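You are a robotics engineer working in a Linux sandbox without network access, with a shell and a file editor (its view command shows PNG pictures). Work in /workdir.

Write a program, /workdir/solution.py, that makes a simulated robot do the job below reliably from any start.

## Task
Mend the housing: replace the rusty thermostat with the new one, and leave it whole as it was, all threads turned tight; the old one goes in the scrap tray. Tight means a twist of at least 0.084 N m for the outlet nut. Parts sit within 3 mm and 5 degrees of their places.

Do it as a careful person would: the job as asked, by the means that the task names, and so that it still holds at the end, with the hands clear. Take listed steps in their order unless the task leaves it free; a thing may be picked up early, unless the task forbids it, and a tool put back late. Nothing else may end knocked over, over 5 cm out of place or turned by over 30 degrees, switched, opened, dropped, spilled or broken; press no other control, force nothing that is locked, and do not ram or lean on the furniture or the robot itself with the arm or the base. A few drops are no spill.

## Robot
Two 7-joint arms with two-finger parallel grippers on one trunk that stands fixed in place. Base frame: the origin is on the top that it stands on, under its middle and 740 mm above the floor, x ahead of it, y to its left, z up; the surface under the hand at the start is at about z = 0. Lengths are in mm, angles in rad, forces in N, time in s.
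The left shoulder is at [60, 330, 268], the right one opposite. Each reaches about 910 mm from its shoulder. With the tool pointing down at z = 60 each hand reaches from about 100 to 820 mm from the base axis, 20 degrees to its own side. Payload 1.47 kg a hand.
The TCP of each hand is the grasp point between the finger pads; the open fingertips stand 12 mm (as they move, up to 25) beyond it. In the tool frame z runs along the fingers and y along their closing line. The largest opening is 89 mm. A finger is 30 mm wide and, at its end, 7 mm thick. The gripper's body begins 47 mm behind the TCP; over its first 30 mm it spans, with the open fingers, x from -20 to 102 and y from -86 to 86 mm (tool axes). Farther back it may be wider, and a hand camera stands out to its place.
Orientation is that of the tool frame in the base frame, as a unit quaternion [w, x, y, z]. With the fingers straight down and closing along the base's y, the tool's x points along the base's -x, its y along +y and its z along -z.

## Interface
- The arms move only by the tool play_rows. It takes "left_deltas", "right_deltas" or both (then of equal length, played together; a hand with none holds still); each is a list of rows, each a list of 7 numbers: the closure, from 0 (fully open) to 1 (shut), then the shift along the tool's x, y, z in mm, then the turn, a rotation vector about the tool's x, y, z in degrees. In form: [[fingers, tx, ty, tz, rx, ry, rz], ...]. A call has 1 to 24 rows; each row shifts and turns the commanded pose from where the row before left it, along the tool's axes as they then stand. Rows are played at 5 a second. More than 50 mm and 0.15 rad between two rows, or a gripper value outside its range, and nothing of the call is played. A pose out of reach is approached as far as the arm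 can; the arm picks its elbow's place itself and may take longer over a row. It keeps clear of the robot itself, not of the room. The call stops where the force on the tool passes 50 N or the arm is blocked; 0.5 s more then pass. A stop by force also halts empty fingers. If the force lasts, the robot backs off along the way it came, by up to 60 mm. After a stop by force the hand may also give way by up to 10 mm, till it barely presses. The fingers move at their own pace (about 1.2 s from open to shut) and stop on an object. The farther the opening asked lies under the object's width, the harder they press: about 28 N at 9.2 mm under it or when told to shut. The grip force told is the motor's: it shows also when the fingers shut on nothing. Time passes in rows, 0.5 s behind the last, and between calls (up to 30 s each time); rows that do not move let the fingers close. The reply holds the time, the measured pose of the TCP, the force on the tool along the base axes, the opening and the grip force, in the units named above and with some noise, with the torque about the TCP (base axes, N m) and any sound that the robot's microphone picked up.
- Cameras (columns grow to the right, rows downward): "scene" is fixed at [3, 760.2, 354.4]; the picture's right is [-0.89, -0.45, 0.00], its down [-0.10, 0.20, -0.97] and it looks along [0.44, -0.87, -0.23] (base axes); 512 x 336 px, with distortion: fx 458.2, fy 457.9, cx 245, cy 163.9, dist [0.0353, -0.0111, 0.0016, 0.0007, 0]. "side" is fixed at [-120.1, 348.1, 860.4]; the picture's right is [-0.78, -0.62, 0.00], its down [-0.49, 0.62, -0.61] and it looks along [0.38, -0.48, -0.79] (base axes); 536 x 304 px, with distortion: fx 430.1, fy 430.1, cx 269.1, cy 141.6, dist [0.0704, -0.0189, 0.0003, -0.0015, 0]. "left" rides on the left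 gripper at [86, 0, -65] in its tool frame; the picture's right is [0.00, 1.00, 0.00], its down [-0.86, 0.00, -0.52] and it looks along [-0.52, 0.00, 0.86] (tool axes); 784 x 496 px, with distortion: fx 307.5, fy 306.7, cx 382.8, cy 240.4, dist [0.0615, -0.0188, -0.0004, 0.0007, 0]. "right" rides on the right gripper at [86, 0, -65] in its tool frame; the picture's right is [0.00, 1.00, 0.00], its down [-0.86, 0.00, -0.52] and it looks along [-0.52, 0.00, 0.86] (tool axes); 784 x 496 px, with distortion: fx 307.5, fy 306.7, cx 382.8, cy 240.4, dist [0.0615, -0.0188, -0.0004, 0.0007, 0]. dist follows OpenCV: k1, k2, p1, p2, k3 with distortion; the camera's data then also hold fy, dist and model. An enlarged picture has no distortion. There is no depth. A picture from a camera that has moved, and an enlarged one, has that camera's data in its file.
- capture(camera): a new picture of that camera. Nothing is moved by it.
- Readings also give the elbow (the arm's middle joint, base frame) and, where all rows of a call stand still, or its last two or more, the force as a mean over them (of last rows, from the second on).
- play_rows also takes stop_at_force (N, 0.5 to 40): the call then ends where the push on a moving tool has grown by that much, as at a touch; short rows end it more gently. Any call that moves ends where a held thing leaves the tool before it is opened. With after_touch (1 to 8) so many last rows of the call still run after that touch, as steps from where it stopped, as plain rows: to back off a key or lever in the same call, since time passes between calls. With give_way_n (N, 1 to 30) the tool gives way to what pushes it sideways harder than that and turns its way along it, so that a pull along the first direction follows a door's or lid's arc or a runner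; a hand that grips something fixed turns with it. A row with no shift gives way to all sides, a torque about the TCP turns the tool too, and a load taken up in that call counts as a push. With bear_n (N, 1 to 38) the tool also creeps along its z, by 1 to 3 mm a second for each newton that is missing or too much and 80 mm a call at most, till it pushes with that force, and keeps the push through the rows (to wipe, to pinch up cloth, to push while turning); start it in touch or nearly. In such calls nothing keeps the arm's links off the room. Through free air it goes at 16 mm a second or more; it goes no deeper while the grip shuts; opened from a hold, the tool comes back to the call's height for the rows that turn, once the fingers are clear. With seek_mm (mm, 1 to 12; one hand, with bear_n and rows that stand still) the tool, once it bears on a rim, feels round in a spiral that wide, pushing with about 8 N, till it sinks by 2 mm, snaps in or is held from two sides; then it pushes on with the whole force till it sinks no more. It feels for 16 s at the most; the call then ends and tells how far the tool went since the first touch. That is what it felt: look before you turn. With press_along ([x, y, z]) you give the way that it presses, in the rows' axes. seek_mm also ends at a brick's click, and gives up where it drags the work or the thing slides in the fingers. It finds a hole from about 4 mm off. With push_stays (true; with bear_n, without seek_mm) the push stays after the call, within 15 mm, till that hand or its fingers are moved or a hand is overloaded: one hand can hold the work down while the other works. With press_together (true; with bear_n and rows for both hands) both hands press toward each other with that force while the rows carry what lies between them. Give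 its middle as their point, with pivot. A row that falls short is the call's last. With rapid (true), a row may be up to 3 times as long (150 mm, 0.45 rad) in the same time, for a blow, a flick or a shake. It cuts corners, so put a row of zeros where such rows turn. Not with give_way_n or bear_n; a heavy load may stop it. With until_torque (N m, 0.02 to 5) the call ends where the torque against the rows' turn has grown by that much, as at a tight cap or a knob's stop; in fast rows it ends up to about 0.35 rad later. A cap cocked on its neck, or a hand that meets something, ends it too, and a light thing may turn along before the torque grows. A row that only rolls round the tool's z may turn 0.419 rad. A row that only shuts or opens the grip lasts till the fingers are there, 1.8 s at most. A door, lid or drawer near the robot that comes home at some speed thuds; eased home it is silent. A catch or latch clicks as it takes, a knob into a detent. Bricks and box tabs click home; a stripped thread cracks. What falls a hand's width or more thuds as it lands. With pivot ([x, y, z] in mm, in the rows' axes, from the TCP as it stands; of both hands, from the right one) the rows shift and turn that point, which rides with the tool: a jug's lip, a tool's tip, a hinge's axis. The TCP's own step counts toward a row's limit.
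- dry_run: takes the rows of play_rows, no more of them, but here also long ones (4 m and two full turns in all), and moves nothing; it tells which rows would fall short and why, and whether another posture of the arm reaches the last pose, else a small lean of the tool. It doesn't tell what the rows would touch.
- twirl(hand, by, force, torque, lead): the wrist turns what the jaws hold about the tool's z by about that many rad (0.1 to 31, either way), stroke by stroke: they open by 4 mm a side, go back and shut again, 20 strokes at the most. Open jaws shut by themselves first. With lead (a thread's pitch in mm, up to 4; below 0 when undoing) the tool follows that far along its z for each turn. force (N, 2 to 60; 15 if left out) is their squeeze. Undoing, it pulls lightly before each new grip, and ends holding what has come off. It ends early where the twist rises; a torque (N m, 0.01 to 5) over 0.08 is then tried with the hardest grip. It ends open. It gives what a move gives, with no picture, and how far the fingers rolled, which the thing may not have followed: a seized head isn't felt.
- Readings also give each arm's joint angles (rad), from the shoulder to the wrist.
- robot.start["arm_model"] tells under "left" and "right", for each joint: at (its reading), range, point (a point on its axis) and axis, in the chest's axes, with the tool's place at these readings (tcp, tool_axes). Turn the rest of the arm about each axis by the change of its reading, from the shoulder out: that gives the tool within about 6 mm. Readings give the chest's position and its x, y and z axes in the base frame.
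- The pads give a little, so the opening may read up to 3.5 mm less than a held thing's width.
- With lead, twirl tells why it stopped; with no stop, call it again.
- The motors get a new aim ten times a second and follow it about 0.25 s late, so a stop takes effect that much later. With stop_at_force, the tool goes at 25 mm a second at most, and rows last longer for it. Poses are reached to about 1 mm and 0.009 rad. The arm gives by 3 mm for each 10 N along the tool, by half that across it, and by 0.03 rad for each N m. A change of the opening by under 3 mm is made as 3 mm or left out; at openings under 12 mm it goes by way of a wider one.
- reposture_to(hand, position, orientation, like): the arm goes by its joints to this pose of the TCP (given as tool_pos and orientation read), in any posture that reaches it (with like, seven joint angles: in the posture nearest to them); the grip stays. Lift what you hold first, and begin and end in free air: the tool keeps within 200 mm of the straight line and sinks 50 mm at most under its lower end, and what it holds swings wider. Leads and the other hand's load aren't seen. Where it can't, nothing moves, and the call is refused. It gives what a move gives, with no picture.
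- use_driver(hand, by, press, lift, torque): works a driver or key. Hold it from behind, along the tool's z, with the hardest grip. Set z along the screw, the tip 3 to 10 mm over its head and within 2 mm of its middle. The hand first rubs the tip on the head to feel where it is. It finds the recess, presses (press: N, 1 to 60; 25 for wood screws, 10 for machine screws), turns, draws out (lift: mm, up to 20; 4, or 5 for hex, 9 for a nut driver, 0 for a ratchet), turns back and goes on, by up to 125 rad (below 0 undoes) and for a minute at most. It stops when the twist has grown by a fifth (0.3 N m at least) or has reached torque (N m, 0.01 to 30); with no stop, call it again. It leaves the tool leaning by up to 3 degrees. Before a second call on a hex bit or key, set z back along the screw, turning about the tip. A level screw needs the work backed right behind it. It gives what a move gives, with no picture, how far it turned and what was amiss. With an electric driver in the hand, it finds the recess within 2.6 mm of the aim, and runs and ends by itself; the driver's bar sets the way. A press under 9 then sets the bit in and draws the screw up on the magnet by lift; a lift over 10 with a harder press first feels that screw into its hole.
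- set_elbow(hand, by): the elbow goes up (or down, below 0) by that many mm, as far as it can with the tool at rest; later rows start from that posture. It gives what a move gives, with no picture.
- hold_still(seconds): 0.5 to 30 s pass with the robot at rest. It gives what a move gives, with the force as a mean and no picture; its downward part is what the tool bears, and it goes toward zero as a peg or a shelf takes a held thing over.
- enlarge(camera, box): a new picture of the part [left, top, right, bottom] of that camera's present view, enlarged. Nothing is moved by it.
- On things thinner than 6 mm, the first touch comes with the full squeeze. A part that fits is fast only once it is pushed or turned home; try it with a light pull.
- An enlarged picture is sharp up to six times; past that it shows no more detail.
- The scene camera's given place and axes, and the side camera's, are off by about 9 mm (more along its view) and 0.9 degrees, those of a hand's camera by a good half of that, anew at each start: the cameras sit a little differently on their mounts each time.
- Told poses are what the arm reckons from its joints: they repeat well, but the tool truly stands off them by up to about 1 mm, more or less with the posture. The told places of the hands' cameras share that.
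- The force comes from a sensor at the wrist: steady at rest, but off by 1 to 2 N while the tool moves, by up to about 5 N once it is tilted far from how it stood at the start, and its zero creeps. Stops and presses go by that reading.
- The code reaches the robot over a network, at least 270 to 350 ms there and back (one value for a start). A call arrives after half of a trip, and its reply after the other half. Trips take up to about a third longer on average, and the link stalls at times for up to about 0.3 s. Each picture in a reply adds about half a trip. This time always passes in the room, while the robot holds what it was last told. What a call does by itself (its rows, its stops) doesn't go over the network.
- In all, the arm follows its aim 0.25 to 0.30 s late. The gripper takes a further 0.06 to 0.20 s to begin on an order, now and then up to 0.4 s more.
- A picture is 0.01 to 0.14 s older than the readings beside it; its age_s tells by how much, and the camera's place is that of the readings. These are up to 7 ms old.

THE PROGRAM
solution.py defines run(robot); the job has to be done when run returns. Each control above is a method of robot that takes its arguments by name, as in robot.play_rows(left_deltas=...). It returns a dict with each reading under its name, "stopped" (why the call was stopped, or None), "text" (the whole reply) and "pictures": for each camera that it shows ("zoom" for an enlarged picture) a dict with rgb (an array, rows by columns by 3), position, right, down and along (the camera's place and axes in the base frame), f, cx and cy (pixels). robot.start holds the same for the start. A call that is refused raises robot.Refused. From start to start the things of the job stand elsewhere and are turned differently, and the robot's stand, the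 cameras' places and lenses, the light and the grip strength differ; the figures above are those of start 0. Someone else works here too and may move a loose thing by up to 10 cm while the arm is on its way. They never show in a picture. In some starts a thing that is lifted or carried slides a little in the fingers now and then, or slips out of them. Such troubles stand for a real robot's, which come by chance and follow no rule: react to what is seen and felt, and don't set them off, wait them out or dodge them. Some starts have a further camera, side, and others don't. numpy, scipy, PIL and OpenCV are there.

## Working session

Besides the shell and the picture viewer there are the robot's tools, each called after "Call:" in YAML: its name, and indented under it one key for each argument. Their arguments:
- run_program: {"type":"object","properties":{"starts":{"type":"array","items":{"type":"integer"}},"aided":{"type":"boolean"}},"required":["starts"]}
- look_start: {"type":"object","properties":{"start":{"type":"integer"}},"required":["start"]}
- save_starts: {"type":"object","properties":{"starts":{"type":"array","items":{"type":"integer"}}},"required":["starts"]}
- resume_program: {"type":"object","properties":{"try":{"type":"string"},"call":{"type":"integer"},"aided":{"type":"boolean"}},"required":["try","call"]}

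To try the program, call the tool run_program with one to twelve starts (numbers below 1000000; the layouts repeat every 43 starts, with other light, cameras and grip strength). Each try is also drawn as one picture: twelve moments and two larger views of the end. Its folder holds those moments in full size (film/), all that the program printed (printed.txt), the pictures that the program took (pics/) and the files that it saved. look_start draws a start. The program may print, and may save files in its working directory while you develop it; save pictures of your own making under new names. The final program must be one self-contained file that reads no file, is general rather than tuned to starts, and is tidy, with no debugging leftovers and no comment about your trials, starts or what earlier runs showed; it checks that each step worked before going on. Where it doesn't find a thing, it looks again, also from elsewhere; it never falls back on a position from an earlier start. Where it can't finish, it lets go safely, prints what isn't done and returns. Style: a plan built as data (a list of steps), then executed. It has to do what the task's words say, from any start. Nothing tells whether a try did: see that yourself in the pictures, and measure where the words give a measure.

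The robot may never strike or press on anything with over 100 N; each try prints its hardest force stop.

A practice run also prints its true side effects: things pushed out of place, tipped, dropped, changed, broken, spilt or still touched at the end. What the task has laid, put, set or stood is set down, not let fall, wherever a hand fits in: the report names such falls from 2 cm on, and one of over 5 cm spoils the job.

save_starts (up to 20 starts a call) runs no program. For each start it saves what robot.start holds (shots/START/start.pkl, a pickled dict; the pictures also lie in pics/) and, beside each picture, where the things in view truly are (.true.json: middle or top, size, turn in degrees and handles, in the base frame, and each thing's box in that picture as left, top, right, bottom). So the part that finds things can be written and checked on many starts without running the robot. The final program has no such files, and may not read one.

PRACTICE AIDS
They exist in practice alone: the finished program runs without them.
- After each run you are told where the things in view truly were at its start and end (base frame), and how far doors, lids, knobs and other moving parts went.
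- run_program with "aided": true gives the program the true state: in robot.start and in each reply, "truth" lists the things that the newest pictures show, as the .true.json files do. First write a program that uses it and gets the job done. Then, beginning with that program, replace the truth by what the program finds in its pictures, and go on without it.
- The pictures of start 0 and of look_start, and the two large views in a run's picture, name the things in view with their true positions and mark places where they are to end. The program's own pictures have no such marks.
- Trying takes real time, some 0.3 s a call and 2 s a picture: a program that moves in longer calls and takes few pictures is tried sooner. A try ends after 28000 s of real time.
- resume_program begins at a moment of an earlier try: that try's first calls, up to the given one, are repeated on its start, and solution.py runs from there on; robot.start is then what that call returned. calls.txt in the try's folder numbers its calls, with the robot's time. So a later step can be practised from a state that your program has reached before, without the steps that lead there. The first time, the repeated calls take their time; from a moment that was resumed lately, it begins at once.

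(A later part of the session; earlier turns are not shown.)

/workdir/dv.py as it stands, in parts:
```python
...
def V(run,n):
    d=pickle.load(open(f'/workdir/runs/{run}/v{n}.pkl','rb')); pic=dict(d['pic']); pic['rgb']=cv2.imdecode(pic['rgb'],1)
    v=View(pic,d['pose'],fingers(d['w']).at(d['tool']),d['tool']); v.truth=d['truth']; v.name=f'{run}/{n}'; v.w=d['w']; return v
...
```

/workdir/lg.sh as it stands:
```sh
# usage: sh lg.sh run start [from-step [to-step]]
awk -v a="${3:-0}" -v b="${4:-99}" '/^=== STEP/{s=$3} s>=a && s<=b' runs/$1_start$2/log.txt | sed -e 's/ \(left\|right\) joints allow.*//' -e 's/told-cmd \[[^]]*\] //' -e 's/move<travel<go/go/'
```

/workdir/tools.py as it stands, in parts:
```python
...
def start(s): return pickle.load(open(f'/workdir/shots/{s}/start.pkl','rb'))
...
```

```bash
cd /workdir && sh lg.sh 021 20 12 12 | grep -v "fit \|look err" | awk 'NR>=20 && NR<=62' | sed -e 's/<_dplay//' -e 's/ q3,7 [-0-9]* / /' | tr -s ' ' | cut -c1-190; head -3 runs/021_start20/calls.txt | cut -c1-300; ls runs/021_start20 | grep -v pkl
```

```text
 580.3 #252 r screw_on<<module> [501.7 29.3 117.1 y86.5 t0.0] F [0.1, -0.3, -0.8] Tz 0.0 w 12.9 120
 585.6 #253 r screw_on<<module> [501.7 29.3 117.1 y-33.5 t0.0] F [-1.5, -1.8, 3.8] Tz -0.01 w 12.9 -105
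 588.4 #254 r screw_on<<module> [501.7 29.3 116.3 y86.5 t0.0] F [-0.2, 0.0, 1.9] Tz -0.01 w 13.1 120
 592.9 #255 r screw_on<<module> [501.7 29.3 116.3 y-33.5 t0.0] F [-0.2, -0.1, -0.1] Tz -0.02 w 13.1 -104
 595.7 #256 r screw_on<<module> [501.7 29.3 115.5 y86.5 t0.0] F [-0.2, 0.5, 0.0] Tz -0.03 w 13.1 120
 600.1 #257 r screw_on<<module> [501.7 29.3 115.5 y-33.5 t0.0] F [-0.1, 0.7, -0.2] Tz 0.0 w 12.9 -104
 605.8 #258 r screw_on<<module> [501.7 29.3 114.7 y86.5 t0.0] F [-0.8, -0.2, 0.0] Tz -0.03 w 12.9 121
 610.2 #259 r screw_on<<module> [501.7 29.3 114.7 y-33.5 t0.0] F [0.0, 0.0, -0.2] Tz -0.01 w 12.9 -104
 615.9 #260 r screw_on<<module> [501.7 29.3 113.9 y86.5 t0.0] F [-0.4, -0.3, -0.2] Tz -0.02 w 12.9 120
 620.3 #261 r screw_on<<module> [501.7 29.3 113.9 y-33.5 t0.0] F [0.0, -0.6, 0.1] Tz -0.01 w 12.9 -105
 626.0 #262 r screw_on<<module> [501.7 29.3 113.1 y86.5 t0.0] F [-0.5, -0.4, -0.3] Tz -0.04 w 12.9 120
 630.2 #263 r screw_on<<module> [501.7 29.3 113.1 y-33.5 t0.0] F [-0.3, -0.3, 0.1] Tz -0.01 w 12.9 -104
 635.9 #264 r screw_on<<module> [501.7 29.3 113.1 y86.5 t0.0] F [-0.4, 0.0, -0.2] Tz -0.03 w 12.9 120
 640.3 #265 r screw_on<<module> [501.7 29.3 113.1 y-33.5 t0.0] F [-0.9, 0.7, -0.1] Tz -0.03 w 12.9 -104
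 646.8 #266 r screw_on<<module> [501.7 29.3 113.1 y86.5 t0.0] F [0.3, 0.2, -1.6] Tz 0.0 w 12.9 120
 651.8 #267 r screw_on<<module> [501.7 29.3 113.1 y-33.5 t0.0] F [-2.8, -0.5, 1.7] Tz -0.01 w 13.1 -104
 653.1 #268 r screw_on<<module> [501.7 29.3 113.1 y-41.3 t0.1] F [-0.7, -0.6, 0.4] Tz -0.07 w 13.1 -96 stopped in row 3 (right hand): the torque grew by the amount asked; the commanded pose 
 654.1 #269 r tighten<screw_on [501.7 29.4 111.6 y-41.3 t0.1] F [0.3, -2.9, 2.3] Tz -0.04 w 13.1 -96
 655.8 #270 r tighten<screw_on [501.7 29.4 111.6 y-44.3 t0.1] F [-0.1, -1.7, 2.8] Tz 0.12 w 13.1 -94
 661.1 #274 r tighten<screw_on [501.7 29.4 111.6 y-47.3 t0.1] F [-0.1, -0.8, 2.5] Tz 0.12 w 13.1 -91
 666.4 #278 r tighten<screw_on [501.7 29.4 111.6 y-50.3 t0.1] F [-1.1, -1.3, 3.2] Tz 0.12 w 13.1 -88
 671.7 #282 r tighten<screw_on [501.7 29.4 111.6 y-53.3 t0.1] F [0.1, -0.5, 2.2] Tz 0.13 w 13.6 -85
 677.0 #286 r tighten<screw_on [501.7 29.4 111.6 y-56.3 t0.1] F [-0.1, -1.2, 2.9] Tz 0.09 w 14.0 -83
 682.4 #290 r tighten<screw_on [501.7 29.4 111.6 y-59.3 t0.1] F [-0.5, -1.1, 3.0] Tz 0.15 w 14.0 -80
 687.7 #294 r tighten<screw_on [501.7 29.4 111.6 y-62.3 t0.1] F [-0.6, -0.6, 2.9] Tz 0.12 w 14.5 -77
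 692.8 #298 r tighten<screw_on [501.7 29.3 113.1 y-62.3 t0.1] F [1.8, 0.9, 0.1] Tz 0.01 w 14.5 -77
twists [0.03 0.06 0.07 0.07 0.07 0.07 0.06]
 693.9 #299 r screw_on<<module> [501.7 29.3 113.1 y-64.5 t0.1] F [-0.1, 0.6, 0.2] Tz -0.01 w 14.5 -74 stopped in row 2 (right hand): the torque grew by the amount asked; the commanded pose i
 694.9 #300 r tighten<screw_on [501.7 29.4 111.6 y-64.5 t0.1] F [-1.0, -0.1, 2.0] Tz 0.02 w 14.5 -74
 696.4 #301 r tighten<screw_on [501.7 29.4 111.6 y-67.5 t0.1] F [-0.8, -0.9, 2.9] Tz 0.07 w 14.7 -71
 701.7 #305 r tighten<screw_on [501.7 29.4 111.6 y-70.5 t0.1] F [-0.9, -0.9, 2.7] Tz 0.08 w 14.7 -68
 706.6 #309 r tighten<screw_on [501.7 29.3 113.1 y-70.5 t0.1] F [-0.1, -0.2, 1.1] Tz 0.03 w 14.7 -68
twists [0.06 0.06]
 709.7 #310 r screw_on<<module> [501.7 29.3 113.1 y-10.5 t0.1] F [0.7, -1.3, 0.0] Tz 0.04 w 14.7 -125
 712.0 #311 r screw_on<<module> [501.7 29.3 113.1 y-53.6 t0.3] F [-0.1, -0.3, 0.1] Tz 0.09 w 13.1 -85 stopped in row 6 (right hand): the torque grew by the amount asked; the commanded pose i
 713.1 #312 r tighten<screw_on [501.7 29.3 111.6 y-53.6 t0.3] F [-1.3, -1.6, 2.6] Tz 0.06 w 13.1 -85
 714.5 #313 r tighten<screw_on [501.7 29.3 111.6 y-56.6 t0.3] F [-0.3, -1.0, 2.0] Tz 0.17 w 13.6 -82
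 719.9 #317 r tighten<screw_on [501.7 29.3 111.6 y-59.6 t0.3] F [-0.2, -0.6, 2.6] Tz 0.14 w 14.0 -79
 725.2 #321 r tighten<screw_on [501.7 29.3 111.6 y-62.6 t0.3] F [-1.2, -0.7, 2.8] Tz 0.1 w 14.0 -76
 730.5 #325 r tighten<screw_on [501.7 29.3 111.6 y-65.6 t0.3] F [-1.4, -0.7, 3.2] Tz 0.13 w 14.5 -74
 735.4 #329 r tighten<screw_on [501.7 29.3 113.1 y-65.6 t0.3] F [-0.5, 0.3, 0.5] Tz 0.07 w 14.5 -73
twists [0.08 0.06 0.07 0.07]
 738.3 #330 r screw_on<<module> [501.7 29.3 113.1 y-5.6 t0.3] F [-0.2, 0.4, 0.4] Tz 0.04 w 14.5 -129
1 2.0 s play_rows
2 2.3 s capture
3 6.4 s play_rows
calls.txt
film
film.png
log.txt
pics
printed.txt
solution.py
```

```bash
cd /workdir && sh lg.sh 021 14 12 12 | grep -v "fit \|look err" | tail -16 | sed -e 's/<<module>//' -e 's/ q3,7 [-0-9]* / /' | tr -s ' ' | cut -c1-150; python3 - <<'E'
from dv import *
import glob
n=max(int(p.split('/v')[-1][:-4]) for p in glob.glob('runs/021_start14/v*.pkl'))
print([t for t in V('021_start14',n).truth if 'nut' in t['name']][0])
E
cat runs/021_start14/printed.txt | tail -5 | cut -c1-400
```

```text
 655.8 #265 l screw_on [230.5 99.4 112.6 y-1.2 t0.1] F [0.2, -0.4, -0.1] Tz 0.02 w 12.8 -114
 660.1 #266 l screw_on [230.5 99.4 112.6 y-121.2 t0.1] F [-1.4, 1.5, 0.2] Tz 0.03 w 12.8 103
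 661.5 #267 l screw_on [230.5 99.4 112.6 y-132.3 t0.1] F [-0.5, 1.2, 0.4] Tz -0.09 w 12.8 93 stopped in row 3 (left hand): the torque grew by the amou
 662.6 #268 l tighten<screw_on [230.4 99.4 111.1 y-132.3 t0.1] F [-0.7, 1.7, 2.8] Tz -0.01 w 12.8 93
 664.0 #269 l tighten<screw_on [230.4 99.4 111.1 y-135.3 t0.1] F [-1.2, 1.9, 3.0] Tz 0.14 w 13.2 91
 669.7 #273 l tighten<screw_on [230.4 99.4 111.1 y-138.3 t0.1] F [-1.5, 1.9, 3.2] Tz 0.12 w 13.2 88
 675.0 #277 l tighten<screw_on [230.4 99.4 111.1 y-141.3 t0.1] F [-1.3, 1.8, 3.2] Tz 0.18 w 13.2 85
 680.5 #281 l tighten<screw_on [230.4 99.4 111.1 y-144.3 t0.1] F [-0.9, 2.2, 4.0] Tz 0.2 w 13.2 82
 686.1 #285 l tighten<screw_on [230.4 99.4 111.1 y-147.3 t0.1] F [-0.8, 0.9, 3.2] Tz 0.2 w 13.2 80
 691.5 #289 l tighten<screw_on [230.4 99.4 111.1 y-150.3 t0.1] F [-0.8, 1.2, 3.1] Tz 0.26 w 13.5 77
 696.9 #293 l tighten<screw_on [230.4 99.4 111.1 y-153.3 t0.1] F [-0.6, 1.1, 3.0] Tz 0.18 w 13.5 75
 702.7 #297 l tighten<screw_on [230.5 99.4 112.6 y-153.3 t0.1] F [0.0, 0.3, 0.1] Tz 0.12 w 13.5 74
twists [0.05 0.05 0.08 0.09 0.09 0.16 0.14]
 704.2 #298 l grip<back_off<screw_on [230.5 99.4 112.6 y-153.3 t0.1] F [0.2, 1.1, 0.0] Tz 0.0 w 23.5 74
 705.5 #299 l move<back_off<screw_on [230.5 99.4 137.6 y-153.3 t0.1] F [0.3, 0.9, 0.1] Tz 0.01 w 23.5 74
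done: screw on the first nut
{'name': 'outlet nut', 'centre': [231.0, 100.0, 90.0], 'size': [13.0, 15.0, 10.0], 'yaw': 118.0, 'tilt': 0, 'foot_top_z': [85.0, 95.0]}
setback (put the gasket back): the gasket is not where it was
END 924.7 416 pics 83 cpu 34.926256594
```

```bash
cd /workdir && cat > exp1.py <<'E'
import numpy as np
def run(robot):
    h = 'left' if robot.start['left_tool_pos'][2] < 200 else 'right'
    def tr():
        r = robot.capture(camera=h); p = np.array(r[h+'_tool_pos'])
        nut = min([t for t in r['truth'] if 'nut' in t['name']], key=lambda t: np.linalg.norm(np.array(t['centre'][:2])-p[:2]))
        hs = [t['yaw'] for t in r['truth'] if 'housing' in t['name']]
        return nut['yaw'], hs, r[h+'_wrist_torque'][2]
    print(tr(), robot.start[h+'_grip_force'])
    robot.play_rows(**{h+'_deltas': [[1,0,0,1.5,0,0,0]]})
    for i in range(20):
        r = robot.play_rows(**{h+'_deltas': [[1,0,0,0,0,0,3]]})
        print(3*i+3, r[h+'_wrist_torque'][2], r[h+'_gripper_width'], tr(), [l for l in r['text'].split('\n') if 'sound' in l or 'crack' in l], end=' | ')
E
cp exp1.py solution.py
```

```text
(no output)
```

Call:
resume_program:
  try: "021_start14"
  call: 266
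  aided: true

```text
start 14: the program crashed; ended at 661 s after 1 calls; force stops 0; side effects: stat nut is still touched; picture: runs/022_start14/film.png
truly, at the start (base frame, mm): new thermostat middle [358.0, 128.0, 21.0], turned 87.0 degrees; outlet gasket middle [218.0, 50.0, 64.0], turned -90.0 degrees; water outlet middle [246.0, 50.0, 102.0], turned -90.0 degrees; outlet nut middle [230.0, 99.0, 90.0], turned -90.0 degrees; outlet nut middle [230.0, 1.0, 90.0], turned -90.0 degrees; scrap tray top [260.0, -270.0, 4.0], turned -90.0 degrees; thermostat leaflet middle [531.0, 143.0, 133.0], turned -86.0 degrees; scrap tray middle [260.0, -270.0, 15.0], turned -90.0 degrees; spares board middle [240.0, 340.0, 17.0], turned -90.0 degrees; thermostat housing middle [226.0, 50.0, 49.0], turned -90.0 degrees
truly, at the end (base frame, mm): new thermostat middle [231.0, 50.0, 56.0], turned 90.0 degrees; outlet gasket middle [219.0, 50.0, 64.0], turned -90.0 degrees; water outlet middle [247.0, 51.0, 102.0], turned -90.0 degrees; outlet nut middle [231.0, 99.0, 90.0], turned 149.0 degrees; outlet nut middle [311.0, 210.0, 5.0], turned 61.0 degrees; rusty thermostat middle [244.0, -255.0, 25.0], turned -73.0 degrees; scrap tray top [260.0, -270.0, 4.0], turned -90.0 degrees; thermostat housing middle [227.0, 50.0, 49.0], turned -90.0 degrees; spares board middle [240.0, 340.0, 17.0], turned -90.0 degrees; thermostat leaflet middle [531.0, 143.0, 133.0], turned -86.0 degrees; scrap tray middle [260.0, -270.0, 15.0], turned -90.0 degrees
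Traceback (most recent call last):
  File "solution.py", line 9, in run
    print(tr(), robot.start[h+'_grip_force'])
          ~~^^
  File "solution.py", line 5, in tr
    r = robot.capture(camera=h); p = np.array(r[h+'_tool_pos'])
                                              ~^^^^^^^^^^^^^^^
KeyError: 'left_tool_pos'
```

Call:
resume_program:
  try: "021_start20"
  call: 267
  aided: true

```text
start 20: the program crashed; ended at 652 s after 1 calls; force stops 0; side effects: stat nut is still touched; picture: runs/023_start20/film.png
truly, at the start (base frame, mm): new thermostat middle [461.0, -125.0, 22.0], turned 21.0 degrees; outlet gasket middle [550.0, 18.0, 64.0], turned 0.0 degrees; water outlet middle [550.0, 46.0, 102.0], turned 0.0 degrees; outlet nut middle [501.0, 30.0, 90.0], turned 0.0 degrees; outlet nut middle [599.0, 30.0, 90.0], turned 0.0 degrees; scrap tray top [870.0, 60.0, 4.0], turned 0.0 degrees; spares board middle [365.0, -90.0, 17.0], turned -1.0 degrees; thermostat leaflet middle [660.0, 304.0, 133.0], turned 10.0 degrees; thermostat housing middle [550.0, 26.0, 49.0], turned 0.0 degrees
truly, at the end (base frame, mm): new thermostat middle [551.0, 30.0, 56.0], turned 0.0 degrees; outlet gasket middle [551.0, 18.0, 64.0], turned 0.0 degrees; water outlet middle [550.0, 45.0, 102.0], turned 0.0 degrees; outlet nut middle [502.0, 30.0, 90.0], turned 57.0 degrees; outlet nut middle [380.0, 200.0, 5.0], turned -133.0 degrees; rusty thermostat middle [839.0, 23.0, 25.0], turned 25.0 degrees; scrap tray top [870.0, 60.0, 4.0], turned 0.0 degrees; thermostat housing middle [551.0, 26.0, 49.0], turned 0.0 degrees; spares board middle [365.0, -90.0, 17.0], turned -1.0 degrees; thermostat leaflet middle [660.0, 304.0, 133.0],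 turned 10.0 degrees; scrap tray middle [870.0, 60.0, 15.0], turned 0.0 degrees
Traceback (most recent call last):
  File "solution.py", line 9, in run
    print(tr(), robot.start[h+'_grip_force'])
          ~~^^
  File "solution.py", line 5, in tr
    r = robot.capture(camera=h); p = np.array(r[h+'_tool_pos'])
                                              ~^^^^^^^^^^^^^^^
KeyError: 'right_tool_pos'
```

```bash
cd /workdir && cat > exp1.py <<'E'
import numpy as np
def run(robot):
    h = 'left' if robot.start['left_tool_pos'][2] < 200 else 'right'
    p = np.array(robot.start[h+'_tool_pos'])
    def tr():
        r = robot.capture(camera=h)
        nut = min([t for t in r['truth'] if 'nut' in t['name']], key=lambda t: np.linalg.norm(np.array(t['centre'][:2])-p[:2]))
        hs = [t['yaw'] for t in r['truth'] if 'housing' in t['name']]
        return f"nut {nut['yaw']:.0f} h {hs}"
    print(tr(), robot.start[h+'_grip_force'])
    robot.play_rows(**{h+'_deltas': [[1,0,0,1.5,0,0,0]]})
    for i in range(20):
        r = robot.play_rows(**{h+'_deltas': [[1,0,0,0,0,0,3]]})
        print(3*i+3, r[h+'_wrist_torque'][2], r[h+'_gripper_width'], tr(), *[l for l in r['text'].split('\n') if 'sound' in l or 'crack' in l], end=' | ')
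E
cp exp1.py solution.py
```

```text
(no output)
```

Call:
resume_program:
  try: "021_start14"
  call: 266
  aided: true

```text
start 14: the program ran to its end; ended at 694 s after 42 calls; force stops 0; side effects: stat nut is still touched; picture: runs/024_start14/film.png
truly, at the start (base frame, mm): new thermostat middle [358.0, 128.0, 21.0], turned 87.0 degrees; outlet gasket middle [218.0, 50.0, 64.0], turned -90.0 degrees; water outlet middle [246.0, 50.0, 102.0], turned -90.0 degrees; outlet nut middle [230.0, 99.0, 90.0], turned -90.0 degrees; outlet nut middle [230.0, 1.0, 90.0], turned -90.0 degrees; scrap tray top [260.0, -270.0, 4.0], turned -90.0 degrees; thermostat leaflet middle [531.0, 143.0, 133.0], turned -86.0 degrees; scrap tray middle [260.0, -270.0, 15.0], turned -90.0 degrees; spares board middle [240.0, 340.0, 17.0], turned -90.0 degrees; thermostat housing middle [226.0, 50.0, 49.0], turned -90.0 degrees
truly, at the end (base frame, mm): outlet gasket middle [219.0, 50.0, 64.0], turned -91.0 degrees; water outlet middle [247.0, 50.0, 102.0], turned -91.0 degrees; outlet nut middle [232.0, 99.0, 90.0], turned 121.0 degrees; outlet nut middle [311.0, 210.0, 5.0], turned 61.0 degrees; rusty thermostat middle [244.0, -255.0, 25.0], turned -73.0 degrees; scrap tray top [260.0, -270.0, 4.0], turned -90.0 degrees; thermostat housing middle [227.0, 50.0, 49.0], turned -91.0 degrees; spares board middle [240.0, 340.0, 17.0], turned -90.0 degrees; thermostat leaflet middle [531.0, 143.0, 133.0], turned -86.0 degrees; scrap tray middle [260.0, -270.0, 15.0], turned -90.0 degrees
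nut 149 h [-90.0] 27.3
3 0.06 12.8 nut 146 h [-90.0] | 6 0.07 12.8 nut 143 h [-90.0] | 9 0.07 12.8 nut 140 h [-90.0] | 12 0.1 13.2 nut 138 h [-90.0] | 15 0.11 13.2 nut 135 h [-91.0] | 18 0.16 13.2 nut 133 h [-91.0] | 21 0.19 13.2 nut 130 h [-91.0] | 24 0.14 13.2 nut 128 h [-91.0] | 27 0.18 13.2 nut 126 h [-91.0] | 30 0.26 13.5 nut 124 h [-91.0] | 33 0.2 13.5 nut 123 h [-91.0] | 36 0.23 14.0 nut 123 h [-91.0] | 39 0.18 14.5 nut 122 h [-91.0] | 42 0.19 14.5 nut 122 h [-91.0] | 45 0.18 14.5 nut 122 h [-91.0] | 48 0.19 14.8 nut 121 h [-91.0] | 51 0.13 14.8 nut 121 h [-91.0] | 54 0.03 14.8 nut 121 h [-91.0] | 57 0.15 14.8 nut 121 h [-91.0] | 60 0.09 14.8 nut 121 h [-91.0] |
```

Call:
resume_program:
  try: "021_start20"
  call: 267
  aided: true

```text
start 20: the program ran to its end; ended at 683 s after 42 calls; force stops 0; side effects: stat nut is still touched; picture: runs/025_start20/film.png
truly, at the start (base frame, mm): new thermostat middle [461.0, -125.0, 22.0], turned 21.0 degrees; outlet gasket middle [550.0, 18.0, 64.0], turned 0.0 degrees; water outlet middle [550.0, 46.0, 102.0], turned 0.0 degrees; outlet nut middle [501.0, 30.0, 90.0], turned 0.0 degrees; outlet nut middle [599.0, 30.0, 90.0], turned 0.0 degrees; scrap tray top [870.0, 60.0, 4.0], turned 0.0 degrees; spares board middle [365.0, -90.0, 17.0], turned -1.0 degrees; thermostat leaflet middle [660.0, 304.0, 133.0], turned 10.0 degrees; thermostat housing middle [550.0, 26.0, 49.0], turned 0.0 degrees
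truly, at the end (base frame, mm): outlet gasket middle [551.0, 19.0, 64.0], turned -1.0 degrees; water outlet middle [551.0, 46.0, 102.0], turned -1.0 degrees; outlet nut middle [502.0, 31.0, 90.0], turned 40.0 degrees; outlet nut middle [380.0, 200.0, 5.0], turned -133.0 degrees; rusty thermostat middle [839.0, 23.0, 25.0], turned 25.0 degrees; scrap tray top [870.0, 60.0, 4.0], turned 0.0 degrees; thermostat housing middle [551.0, 27.0, 49.0], turned -1.0 degrees; spares board middle [365.0, -90.0, 17.0], turned -1.0 degrees; thermostat leaflet middle [660.0, 304.0, 133.0], turned 10.0 degrees; scrap tray middle [870.0, 60.0, 15.0], turned 0.0 degrees
nut 57 h [0.0] 20.7
3 0.04 13.1 nut 55 h [0.0] | 6 0.05 13.1 nut 52 h [0.0] | 9 0.1 13.1 nut 49 h [0.0] | 12 0.09 13.1 nut 47 h [0.0] | 15 0.09 13.1 nut 45 h [0.0] | 18 0.17 13.6 nut 43 h [0.0] | 21 0.14 13.6 nut 42 h [0.0] | 24 0.12 14.0 nut 42 h [0.0] | 27 0.12 14.5 nut 42 h [0.0] | 30 0.13 14.5 nut 41 h [0.0] | 33 0.08 14.5 nut 40 h [-1.0] | 36 0.1 14.7 nut 40 h [-1.0] | 39 0.05 14.7 nut 40 h [-1.0] | 42 0.05 14.7 nut 40 h [-1.0] | 45 0.03 14.7 nut 40 h [-1.0] | 48 0.05 14.7 nut 40 h [-1.0] | 51 0.02 14.7 nut 40 h [-1.0] | 54 0.02 14.7 nut 40 h [-1.0] | 57 0.01 14.7 nut 40 h [-1.0] | 60 -0.02 14.5 nut 40 h [-1.0] |
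```

```bash
cd /workdir && grep -il "crack\|sound" runs/021_*/log.txt; cat > exp1.py <<'E'
import numpy as np
def run(robot):
    h = 'left' if robot.start['left_tool_pos'][2] < 200 else 'right'
    p = np.array(robot.start[h+'_tool_pos'])
    def tr():
        r = robot.capture(camera=h)
        nut = min([t for t in r['truth'] if 'nut' in t['name']], key=lambda t: np.linalg.norm(np.array(t['centre'][:2])-p[:2]))
        hs = [t['yaw'] for t in r['truth'] if 'housing' in t['name']]
        return f"nut {nut['yaw']:.0f} h {hs}"
    robot.play_rows(**{h+'_deltas': [[1,0,0,1.5,0,0,0]]})
    for k, rows in enumerate(([[1,0,0,0,0,0,3]]*7, [[1,0,0,0,0,0,0.2]]*20, [[1,0,0,0,0,0,-1]]*12, [[1,0,0,0,0,0,-1]]*4)):
        r = robot.play_rows(**{h+'_deltas': rows})
        print('\nmove', r['time'], r[h+'_wrist_torque'][2], r[h+'_gripper_width'], tr())
        for i in range(4 if k < 2 else 1):
            t = []
            for j in range(6):
                r = robot.hold_still(seconds=0.5); t.append(r[h+'_wrist_torque'][2])
            print(r['time'], t, np.mean(t).round(3), r[h+'_gripper_width'], tr())
E
cp exp1.py solution.py
```

```text
(no output)
```

Call:
resume_program:
  try: "021_start14"
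  call: 266
  aided: true

```text
start 14: the program ran to its end; ended at 761 s after 79 calls; force stops 0; side effects: stat nut is still touched; picture: runs/026_start14/film.png
truly, at the start (base frame, mm): new thermostat middle [358.0, 128.0, 21.0], turned 87.0 degrees; outlet gasket middle [218.0, 50.0, 64.0], turned -90.0 degrees; water outlet middle [246.0, 50.0, 102.0], turned -90.0 degrees; outlet nut middle [230.0, 99.0, 90.0], turned -90.0 degrees; outlet nut middle [230.0, 1.0, 90.0], turned -90.0 degrees; scrap tray top [260.0, -270.0, 4.0], turned -90.0 degrees; thermostat leaflet middle [531.0, 143.0, 133.0], turned -86.0 degrees; scrap tray middle [260.0, -270.0, 15.0], turned -90.0 degrees; spares board middle [240.0, 340.0, 17.0], turned -90.0 degrees; thermostat housing middle [226.0, 50.0, 49.0], turned -90.0 degrees
truly, at the end (base frame, mm): outlet gasket middle [220.0, 50.0, 64.0], turned -91.0 degrees; water outlet middle [247.0, 50.0, 102.0], turned -90.0 degrees; outlet nut middle [232.0, 99.0, 90.0], turned 139.0 degrees; outlet nut middle [311.0, 210.0, 5.0], turned 61.0 degrees; rusty thermostat middle [244.0, -255.0, 25.0], turned -73.0 degrees; scrap tray top [260.0, -270.0, 4.0], turned -90.0 degrees; thermostat housing middle [227.0, 50.0, 49.0], turned -91.0 degrees; spares board middle [240.0, 340.0, 17.0], turned -90.0 degrees; thermostat leaflet middle [531.0, 143.0, 133.0], turned -86.0 degrees; scrap tray middle [260.0, -270.0, 15.0], turned -90.0 degrees

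move 663.5 0.18 13.2 nut 130 h [-91.0]
672.0 [0.06, 0.05, 0.06, 0.09, 0.04, 0.03] 0.055 13.2 nut 130 h [-91.0]
680.5 [0.02, 0.04, 0.05, 0.0, 0.03, 0.08] 0.037 13.2 nut 130 h [-91.0]
689.0 [0.05, 0.07, 0.01, 0.06, 0.06, 0.06] 0.052 13.2 nut 129 h [-91.0]
697.4 [0.03, 0.07, 0.03, 0.06, 0.06, 0.05] 0.05 13.2 nut 129 h [-91.0]

move 702.7 0.09 13.2 nut 127 h [-91.0]
711.3 [0.09, 0.04, 0.11, 0.09, 0.13, 0.1] 0.093 13.2 nut 126 h [-91.0]
719.8 [0.1, 0.07, 0.08, 0.11, 0.08, 0.07] 0.085 13.2 nut 126 h [-91.0]
728.4 [0.05, 0.1, 0.1, 0.03, 0.07, 0.02] 0.062 13.2 nut 126 h [-91.0]
736.9 [0.11, 0.05, 0.04, 0.07, 0.1, 0.07] 0.073 13.2 nut 126 h [-91.0]

move 740.6 -0.13 13.2 nut 134 h [-91.0]
749.1 [-0.01, -0.02, -0.04, 0.0, -0.06, 0.02] -0.018 13.2 nut 135 h [-91.0]

move 752.0 -0.02 13.2 nut 139 h [-91.0]
760.5 [0.04, 0.0, -0.01, -0.01, -0.01, -0.01] -0.0 13.2 nut 139 h [-91.0]
```

```bash
cd /workdir && cat > exp1.py <<'E'
import numpy as np
def run(robot):
    h = 'left' if robot.start['left_tool_pos'][2] < 200 else 'right'
    p = np.array(robot.start[h+'_tool_pos'])
    def tr():
        r = robot.capture(camera=h)
        nut = min([t for t in r['truth'] if 'nut' in t['name']], key=lambda t: np.linalg.norm(np.array(t['centre'][:2])-p[:2]))
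        hs = [t['yaw'] for t in r['truth'] if 'housing' in t['name']]
        return f"nut {nut['yaw']:.0f} h {hs}"
    for tq in (0.1, 0.12, 0.12, 0.2):
        r = robot.twirl(hand=h, by=1.5, force=30, torque=tq, lead=1.25)
        print(tq, r['time'], tr(), r[h+'_orientation'], r[h+'_gripper_width'], *[l[:400] for l in r['text'].split('\n') if not l.startswith(('left_', 'right_', 'chest', 'time'))])
E
cp exp1.py solution.py
```

```text
(no output)
```

Call:
resume_program:
  try: "021_start20"
  call: 267
  aided: true

```text
start 20: the program ran to its end; ended at 698 s after 8 calls; force stops 0; side effects: none; picture: runs/027_start20/film.png
truly, at the start (base frame, mm): new thermostat middle [461.0, -125.0, 22.0], turned 21.0 degrees; outlet gasket middle [550.0, 18.0, 64.0], turned 0.0 degrees; water outlet middle [550.0, 46.0, 102.0], turned 0.0 degrees; outlet nut middle [501.0, 30.0, 90.0], turned 0.0 degrees; outlet nut middle [599.0, 30.0, 90.0], turned 0.0 degrees; scrap tray top [870.0, 60.0, 4.0], turned 0.0 degrees; spares board middle [365.0, -90.0, 17.0], turned -1.0 degrees; thermostat leaflet middle [660.0, 304.0, 133.0], turned 10.0 degrees; thermostat housing middle [550.0, 26.0, 49.0], turned 0.0 degrees
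truly, at the end (base frame, mm): outlet gasket middle [551.0, 18.0, 64.0], turned 0.0 degrees; water outlet middle [550.0, 45.0, 102.0], turned 0.0 degrees; outlet nut middle [502.0, 30.0, 90.0], turned 41.0 degrees; outlet nut middle [380.0, 200.0, 5.0], turned -133.0 degrees; rusty thermostat middle [839.0, 23.0, 25.0], turned 25.0 degrees; scrap tray top [870.0, 60.0, 4.0], turned 0.0 degrees; thermostat housing middle [551.0, 26.0, 49.0], turned 0.0 degrees; spares board middle [365.0, -90.0, 17.0], turned -1.0 degrees; thermostat leaflet middle [660.0, 304.0, 133.0], turned 10.0 degrees; scrap tray middle [870.0, 60.0, 15.0], turned 0.0 degrees
0.1 663.7 nut 46 h [0.0] [0.002, 0.371, 0.929, 0.0] 21.6 fingers rolled: 0.017 strokes: 2 stopped: the twist at the wrist rose to the torque asked for
0.12 676.2 nut 43 h [0.0] [0.002, 0.404, 0.915, 0.0] 21.6 fingers rolled: 0.017 strokes: 2 stopped: the twist at the wrist rose to the torque asked for
0.12 688.9 nut 42 h [0.0] [0.002, 0.42, 0.907, 0.0] 21.6 fingers rolled: 0.017 strokes: 2 stopped: the twist at the wrist rose to the torque asked for
0.2 697.6 nut 41 h [0.0] [0.0, 0.926, 0.378, 0.0] 20.7 fingers rolled: 1.501 strokes: 2
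```

View /workdir/runs/021_start31/film.png

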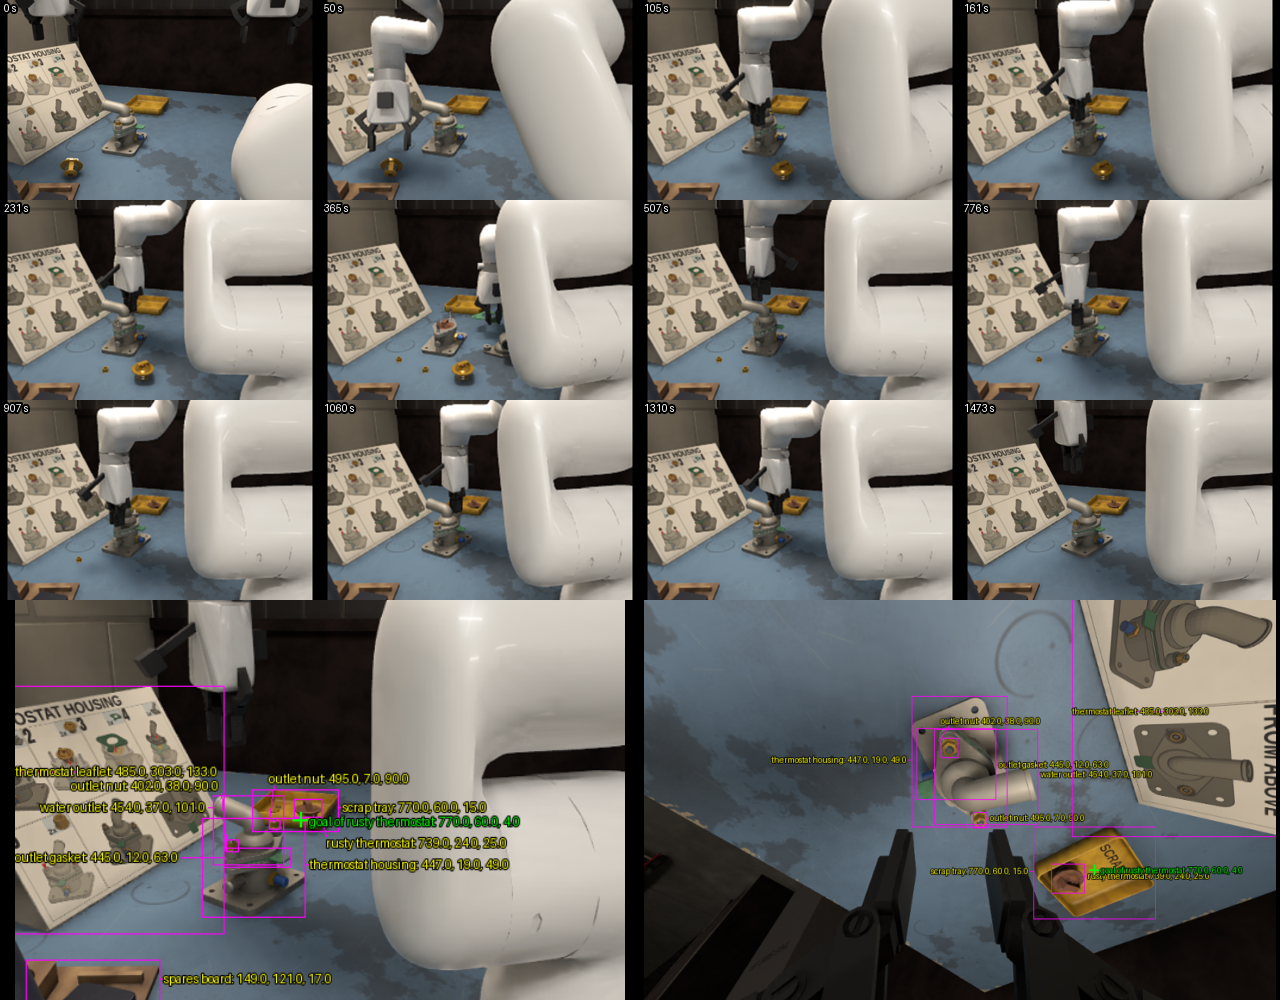

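```bash
cd /workdir && cat > exp1.py <<'E'
import numpy as np
def run(robot):
    h = 'left' if robot.start['left_tool_pos'][2] < 200 else 'right'
    p = np.array(robot.start[h+'_tool_pos'])
    def tr():
        r = robot.capture(camera=h)
        nut = min([t for t in r['truth'] if 'nut' in t['name']], key=lambda t: np.linalg.norm(np.array(t['centre'][:2])-p[:2]))
        hs = [t['yaw'] for t in r['truth'] if 'housing' in t['name']]
        return f"nut {nut['yaw']:.0f} h {hs}"
    P = lambda rows, **k: robot.play_rows(**{h+'_deltas': rows}, **k)
    def regrip(back):
        n = int(np.ceil(abs(back)/24)); P([[0.76,0,0,0,0,0,0]] + [[0.76,0,0,0,0,0,-back/n]]*n + [[1,0,0,0,0,0,0]])
    def mean(n=6): return np.mean([robot.hold_still(seconds=0.5)[h+'_wrist_torque'][2] for _ in range(n)]).round(3)
    P([[1,0,0,0,0,0,3]]*3)
    for i in range(8):
        P([[1,0,0,1.5,0,0,0]])
        r = P([[1,0,0,0,0,0,SPEED]]*int(24/SPEED)); print(i, r[h+'_wrist_torque'][2], r[h+'_gripper_width'], r[h+'_wrist_force'], mean(), tr(), *[l for l in r['text'].split('\n') if 'sound' in l or 'crack' in l])
        P([[1,0,0,-1.5,0,0,0]]); regrip(24 - (2 if i < 6 else 0))
SPEED = 24
E
cp exp1.py solution.py
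```

```text
(no output)
```

Call:
resume_program:
  try: "021_start20"
  call: 267
  aided: true

```text
start 20: the program ran to its end; ended at 763 s after 89 calls; force stops 0; side effects: stat nut is still touched; picture: runs/028_start20/film.png
truly, at the start (base frame, mm): new thermostat middle [461.0, -125.0, 22.0], turned 21.0 degrees; outlet gasket middle [550.0, 18.0, 64.0], turned 0.0 degrees; water outlet middle [550.0, 46.0, 102.0], turned 0.0 degrees; outlet nut middle [501.0, 30.0, 90.0], turned 0.0 degrees; outlet nut middle [599.0, 30.0, 90.0], turned 0.0 degrees; scrap tray top [870.0, 60.0, 4.0], turned 0.0 degrees; spares board middle [365.0, -90.0, 17.0], turned -1.0 degrees; thermostat leaflet middle [660.0, 304.0, 133.0], turned 10.0 degrees; thermostat housing middle [550.0, 26.0, 49.0], turned 0.0 degrees
truly, at the end (base frame, mm): outlet gasket middle [551.0, 19.0, 64.0], turned 0.0 degrees; water outlet middle [550.0, 46.0, 102.0], turned 0.0 degrees; outlet nut middle [502.0, 30.0, 90.0], turned 40.0 degrees; outlet nut middle [380.0, 200.0, 5.0], turned -133.0 degrees; rusty thermostat middle [839.0, 23.0, 25.0], turned 25.0 degrees; scrap tray top [870.0, 60.0, 4.0], turned 0.0 degrees; thermostat housing middle [551.0, 26.0, 49.0], turned 0.0 degrees; spares board middle [365.0, -90.0, 17.0], turned -1.0 degrees; thermostat leaflet middle [660.0, 304.0, 133.0], turned 10.0 degrees; scrap tray middle [870.0, 60.0, 15.0], turned 0.0 degrees
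0 0.1 14.7 [-4.1, -2.9, 5.6] 0.045 nut 42 h [0.0]
1 0.08 14.7 [-1.3, -0.8, 2.5] 0.022 nut 42 h [0.0]
2 0.11 14.7 [-1.3, -0.6, 2.2] 0.01 nut 41 h [0.0]
3 0.06 14.7 [-1.4, -0.8, 1.9] 0.015 nut 41 h [0.0]
4 0.07 14.7 [-1.8, -0.4, 2.0] 0.002 nut 41 h [0.0]
5 0.05 14.7 [-1.5, -0.9, 2.3] 0.022 nut 40 h [0.0]
6 0.06 14.7 [-1.2, -0.4, 2.1] 0.0 nut 40 h [0.0]
7 0.04 14.7 [-1.9, -0.8, 1.8] -0.0 nut 40 h [0.0]
```

```bash
cd /workdir && sh lg.sh 021 14 4 4 | grep -v "fit \|look err" | head -12 | sed -e 's/<<module>//' -e 's/ q3,7 [-0-9]* / /' | tr -s ' ' | cut -c1-150
```

```text
=== STEP 4 take off the first nut after call 16 t 41.0 cpu 15
 45.8 #17 l go<locate<grasp<unscrew [229.6 50.1 205.0 y-119.1 t0.0] F [0.1, 0.0, 0.0] Tz 0.01 w 24.0 113
 55.3 #20 l go<grasp<unscrew [229.3 99.2 138.0 y1.5 t0.0] F [0.2, -0.1, -0.1] Tz 0.01 w 24.0 -106
 56.8 #21 set_elbow {'hand': 'left', 'by': 150} -> {'tool_pos': [229.6, 98.7, 138.8], 'elbow': [22.9, 428.0, 547.0], 'wrist_torque': [0.0, -0.04, 0.0]
 58.7 #23 l move<grasp<unscrew [229.8 99.0 128.5 y1.5 t0.0] F [-0.2, 0.0, 0.2] Tz -0.01 w 24.0 -119
 60.6 #24 l feel<grasp<unscrew [229.8 99.0 111.5 y1.5 t0.0] F [-0.2, 0.1, 0.1] Tz 0.01 w 24.0 -119
 62.0 #25 l grip<grasp<unscrew [229.8 99.0 111.5 y1.5 t0.0] F [-0.3, 0.8, 0.4] Tz -0.03 w 13.2 -119
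 65.1 #26 l unscrew [229.8 99.0 112.3 y-118.5 t0.0] F [0.4, -0.2, 0.0] Tz -0.01 w 13.2 97
 71.7 #27 l unscrew [229.8 99.0 113.1 y-118.5 t0.0] F [-0.9, 0.6, 1.2] Tz 0.0 w 12.8 97
 78.9 #28 l unscrew [229.8 99.0 113.9 y-118.5 t0.0] F [0.1, -0.5, 0.0] Tz 0.02 w 12.8 96
 86.4 #29 l unscrew [229.8 99.0 114.7 y-118.5 t0.0] F [-0.2, 0.2, -0.2] Tz 0.01 w 12.8 97
 92.6 #30 l unscrew [229.8 99.0 115.5 y-118.5 t0.0] F [0.2, 0.1, 0.0] Tz -0.01 w 12.8 97
```

```bash
cd /workdir && cat > exp1.py <<'E'
import numpy as np
def run(robot):
    h = 'left' if robot.start['left_tool_pos'][2] < 200 else 'right'
    p = np.array(robot.start[h+'_tool_pos'])
    def tr():
        r = robot.capture(camera=h)
        nut = min([t for t in r['truth'] if 'nut' in t['name']], key=lambda t: np.linalg.norm(np.array(t['centre'][:2])-p[:2]))
        hs = [t['yaw'] for t in r['truth'] if 'housing' in t['name']]
        return f"nut {nut['yaw']:.0f} h {hs}"
    P = lambda rows, **k: robot.play_rows(**{h+'_deltas': rows}, **k)
    def mean(n=6): return np.mean([robot.hold_still(seconds=0.5)[h+'_wrist_torque'][2] for _ in range(n)]).round(3)
    print(tr(), mean())
    P([[1,0,0,1.5,0,0,0]])
    for d in [3]*4 + [-3]*11:
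        r = P([[1,0,0,0,0,0,d]]); print(d, r[h+'_wrist_torque'][2], r[h+'_gripper_width'], mean(), tr())
E
cp exp1.py solution.py
```

```text
(no output)
```

Call:
resume_program:
  try: "021_start14"
  call: 25
  aided: true

```text
start 14: the program ran to its end; ended at 216 s after 128 calls; force stops 0; side effects: stat nut is still touched; picture: runs/029_start14/film.png
truly, at the start (base frame, mm): new thermostat middle [358.0, 128.0, 21.0], turned 87.0 degrees; outlet gasket middle [218.0, 50.0, 64.0], turned -90.0 degrees; water outlet middle [246.0, 50.0, 102.0], turned -90.0 degrees; outlet nut middle [230.0, 99.0, 90.0], turned -90.0 degrees; outlet nut middle [230.0, 1.0, 90.0], turned -90.0 degrees; scrap tray top [260.0, -270.0, 4.0], turned -90.0 degrees; thermostat leaflet middle [531.0, 143.0, 133.0], turned -86.0 degrees; scrap tray middle [260.0, -270.0, 15.0], turned -90.0 degrees; spares board middle [240.0, 340.0, 17.0], turned -90.0 degrees; thermostat housing middle [226.0, 50.0, 49.0], turned -90.0 degrees
truly, at the end (base frame, mm): new thermostat middle [358.0, 128.0, 21.0], turned 87.0 degrees; outlet gasket middle [218.0, 50.0, 64.0], turned -90.0 degrees; water outlet middle [246.0, 50.0, 102.0], turned -90.0 degrees; outlet nut middle [230.0, 99.0, 90.0], turned -68.0 degrees; outlet nut middle [230.0, 1.0, 90.0], turned -90.0 degrees; scrap tray top [260.0, -270.0, 4.0], turned -90.0 degrees; thermostat housing middle [226.0, 50.0, 49.0], turned -90.0 degrees; spares board middle [240.0, 340.0, 17.0], turned -90.0 degrees; thermostat leaflet middle [531.0, 143.0, 133.0], turned -86.0 degrees; scrap tray middle [260.0, -270.0, 15.0], turned -90.0 degrees
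nut -90 h [-90.0] -0.01
3 0.07 13.2 0.012 nut -92 h [-90.0]
3 0.06 13.2 0.008 nut -95 h [-90.0]
3 0.08 12.8 0.022 nut -98 h [-90.0]
3 0.08 12.8 0.033 nut -100 h [-90.0]
-3 -0.08 12.8 -0.008 nut -97 h [-90.0]
-3 -0.02 12.8 0.0 nut -95 h [-90.0]
-3 -0.04 12.8 -0.003 nut -92 h [-90.0]
-3 -0.02 12.8 -0.003 nut -89 h [-90.0]
-3 -0.02 12.8 0.0 nut -86 h [-90.0]
-3 -0.02 12.8 -0.007 nut -83 h [-90.0]
-3 -0.03 12.8 -0.005 nut -80 h [-90.0]
-3 -0.03 12.8 -0.002 nut -77 h [-90.0]
-3 -0.02 12.8 0.003 nut -74 h [-90.0]
-3 -0.02 12.8 0.015 nut -70 h [-90.0]
-3 -0.02 12.8 0.003 nut -68 h [-90.0]
```

```bash
cd /workdir && python3 - <<'E'
s=open('exp1.py').read(); s=s[:s.index('    print(tr(), mean())')]
open('exph.py','w').write(s)
open('solution.py','w').write(s+'''
    P([[1,0,0,1.5,0,0,0]])
    P([[1,0,0,0,0,0,3]]*5); print(mean(), tr())
    for step, u in ((0.1, 0.05), (0.1, 0.05), (0.1, 0.05), (0.2, 0.05), (0.2, 0.07), (0.2, 0.09), (0.2, 0.11)):
        r = P([[1,0,0,0,0,0,step]]*20, until_torque=u); q = r[h+'_orientation']
        print(step, u, (r['stopped'] or '')[:30], 'hand', round(np.degrees(2*np.arctan2(q[1], q[2])), 1), r[h+'_wrist_torque'][2], r[h+'_gripper_width'], tr(), mean(), tr())
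''')
E
```

```text
(no output)
```

Call:
resume_program:
  try: "021_start14"
  call: 266
  aided: true

```text
start 14: the program ran to its end; ended at 746 s after 72 calls; force stops 0; side effects: stat nut is still touched; picture: runs/030_start14/film.png
truly, at the start (base frame, mm): new thermostat middle [358.0, 128.0, 21.0], turned 87.0 degrees; outlet gasket middle [218.0, 50.0, 64.0], turned -90.0 degrees; water outlet middle [246.0, 50.0, 102.0], turned -90.0 degrees; outlet nut middle [230.0, 99.0, 90.0], turned -90.0 degrees; outlet nut middle [230.0, 1.0, 90.0], turned -90.0 degrees; scrap tray top [260.0, -270.0, 4.0], turned -90.0 degrees; thermostat leaflet middle [531.0, 143.0, 133.0], turned -86.0 degrees; scrap tray middle [260.0, -270.0, 15.0], turned -90.0 degrees; spares board middle [240.0, 340.0, 17.0], turned -90.0 degrees; thermostat housing middle [226.0, 50.0, 49.0], turned -90.0 degrees
truly, at the end (base frame, mm): outlet gasket middle [219.0, 50.0, 64.0], turned -91.0 degrees; water outlet middle [247.0, 51.0, 102.0], turned -90.0 degrees; outlet nut middle [231.0, 99.0, 90.0], turned 134.0 degrees; outlet nut middle [311.0, 210.0, 5.0], turned 61.0 degrees; rusty thermostat middle [244.0, -255.0, 25.0], turned -73.0 degrees; scrap tray top [260.0, -270.0, 4.0], turned -90.0 degrees; thermostat housing middle [227.0, 50.0, 49.0], turned -90.0 degrees; spares board middle [240.0, 340.0, 17.0], turned -90.0 degrees; thermostat leaflet middle [531.0, 143.0, 133.0], turned -86.0 degrees; scrap tray middle [260.0, -270.0, 15.0], turned -90.0 degrees
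0.045 nut 135 h [-90.0]
0.1 0.05 stopped in row 5 (left hand):  hand 136.2 0.0 13.2 nut 135 h [-90.0] 0.013 nut 135 h [-90.0]
0.1 0.05 stopped in row 5 (left hand):  hand 136.2 -0.03 13.2 nut 135 h [-90.0] 0.022 nut 135 h [-90.0]
0.1 0.05 stopped in row 5 (left hand):  hand 136.3 -0.04 13.2 nut 135 h [-90.0] 0.012 nut 135 h [-90.0]
0.2 0.05 stopped in row 3 (left hand):  hand 136.3 -0.02 13.2 nut 135 h [-90.0] 0.022 nut 135 h [-90.0]
0.2 0.07 stopped in row 3 (left hand):  hand 136.6 0.0 13.2 nut 135 h [-90.0] 0.02 nut 135 h [-90.0]
0.2 0.09 stopped in row 4 (left hand):  hand 136.6 -0.01 13.2 nut 134 h [-90.0] 0.015 nut 134 h [-90.0]
0.2 0.11 stopped in row 4 (left hand):  hand 136.8 0.01 13.2 nut 134 h [-90.0] 0.027 nut 134 h [-90.0]
```

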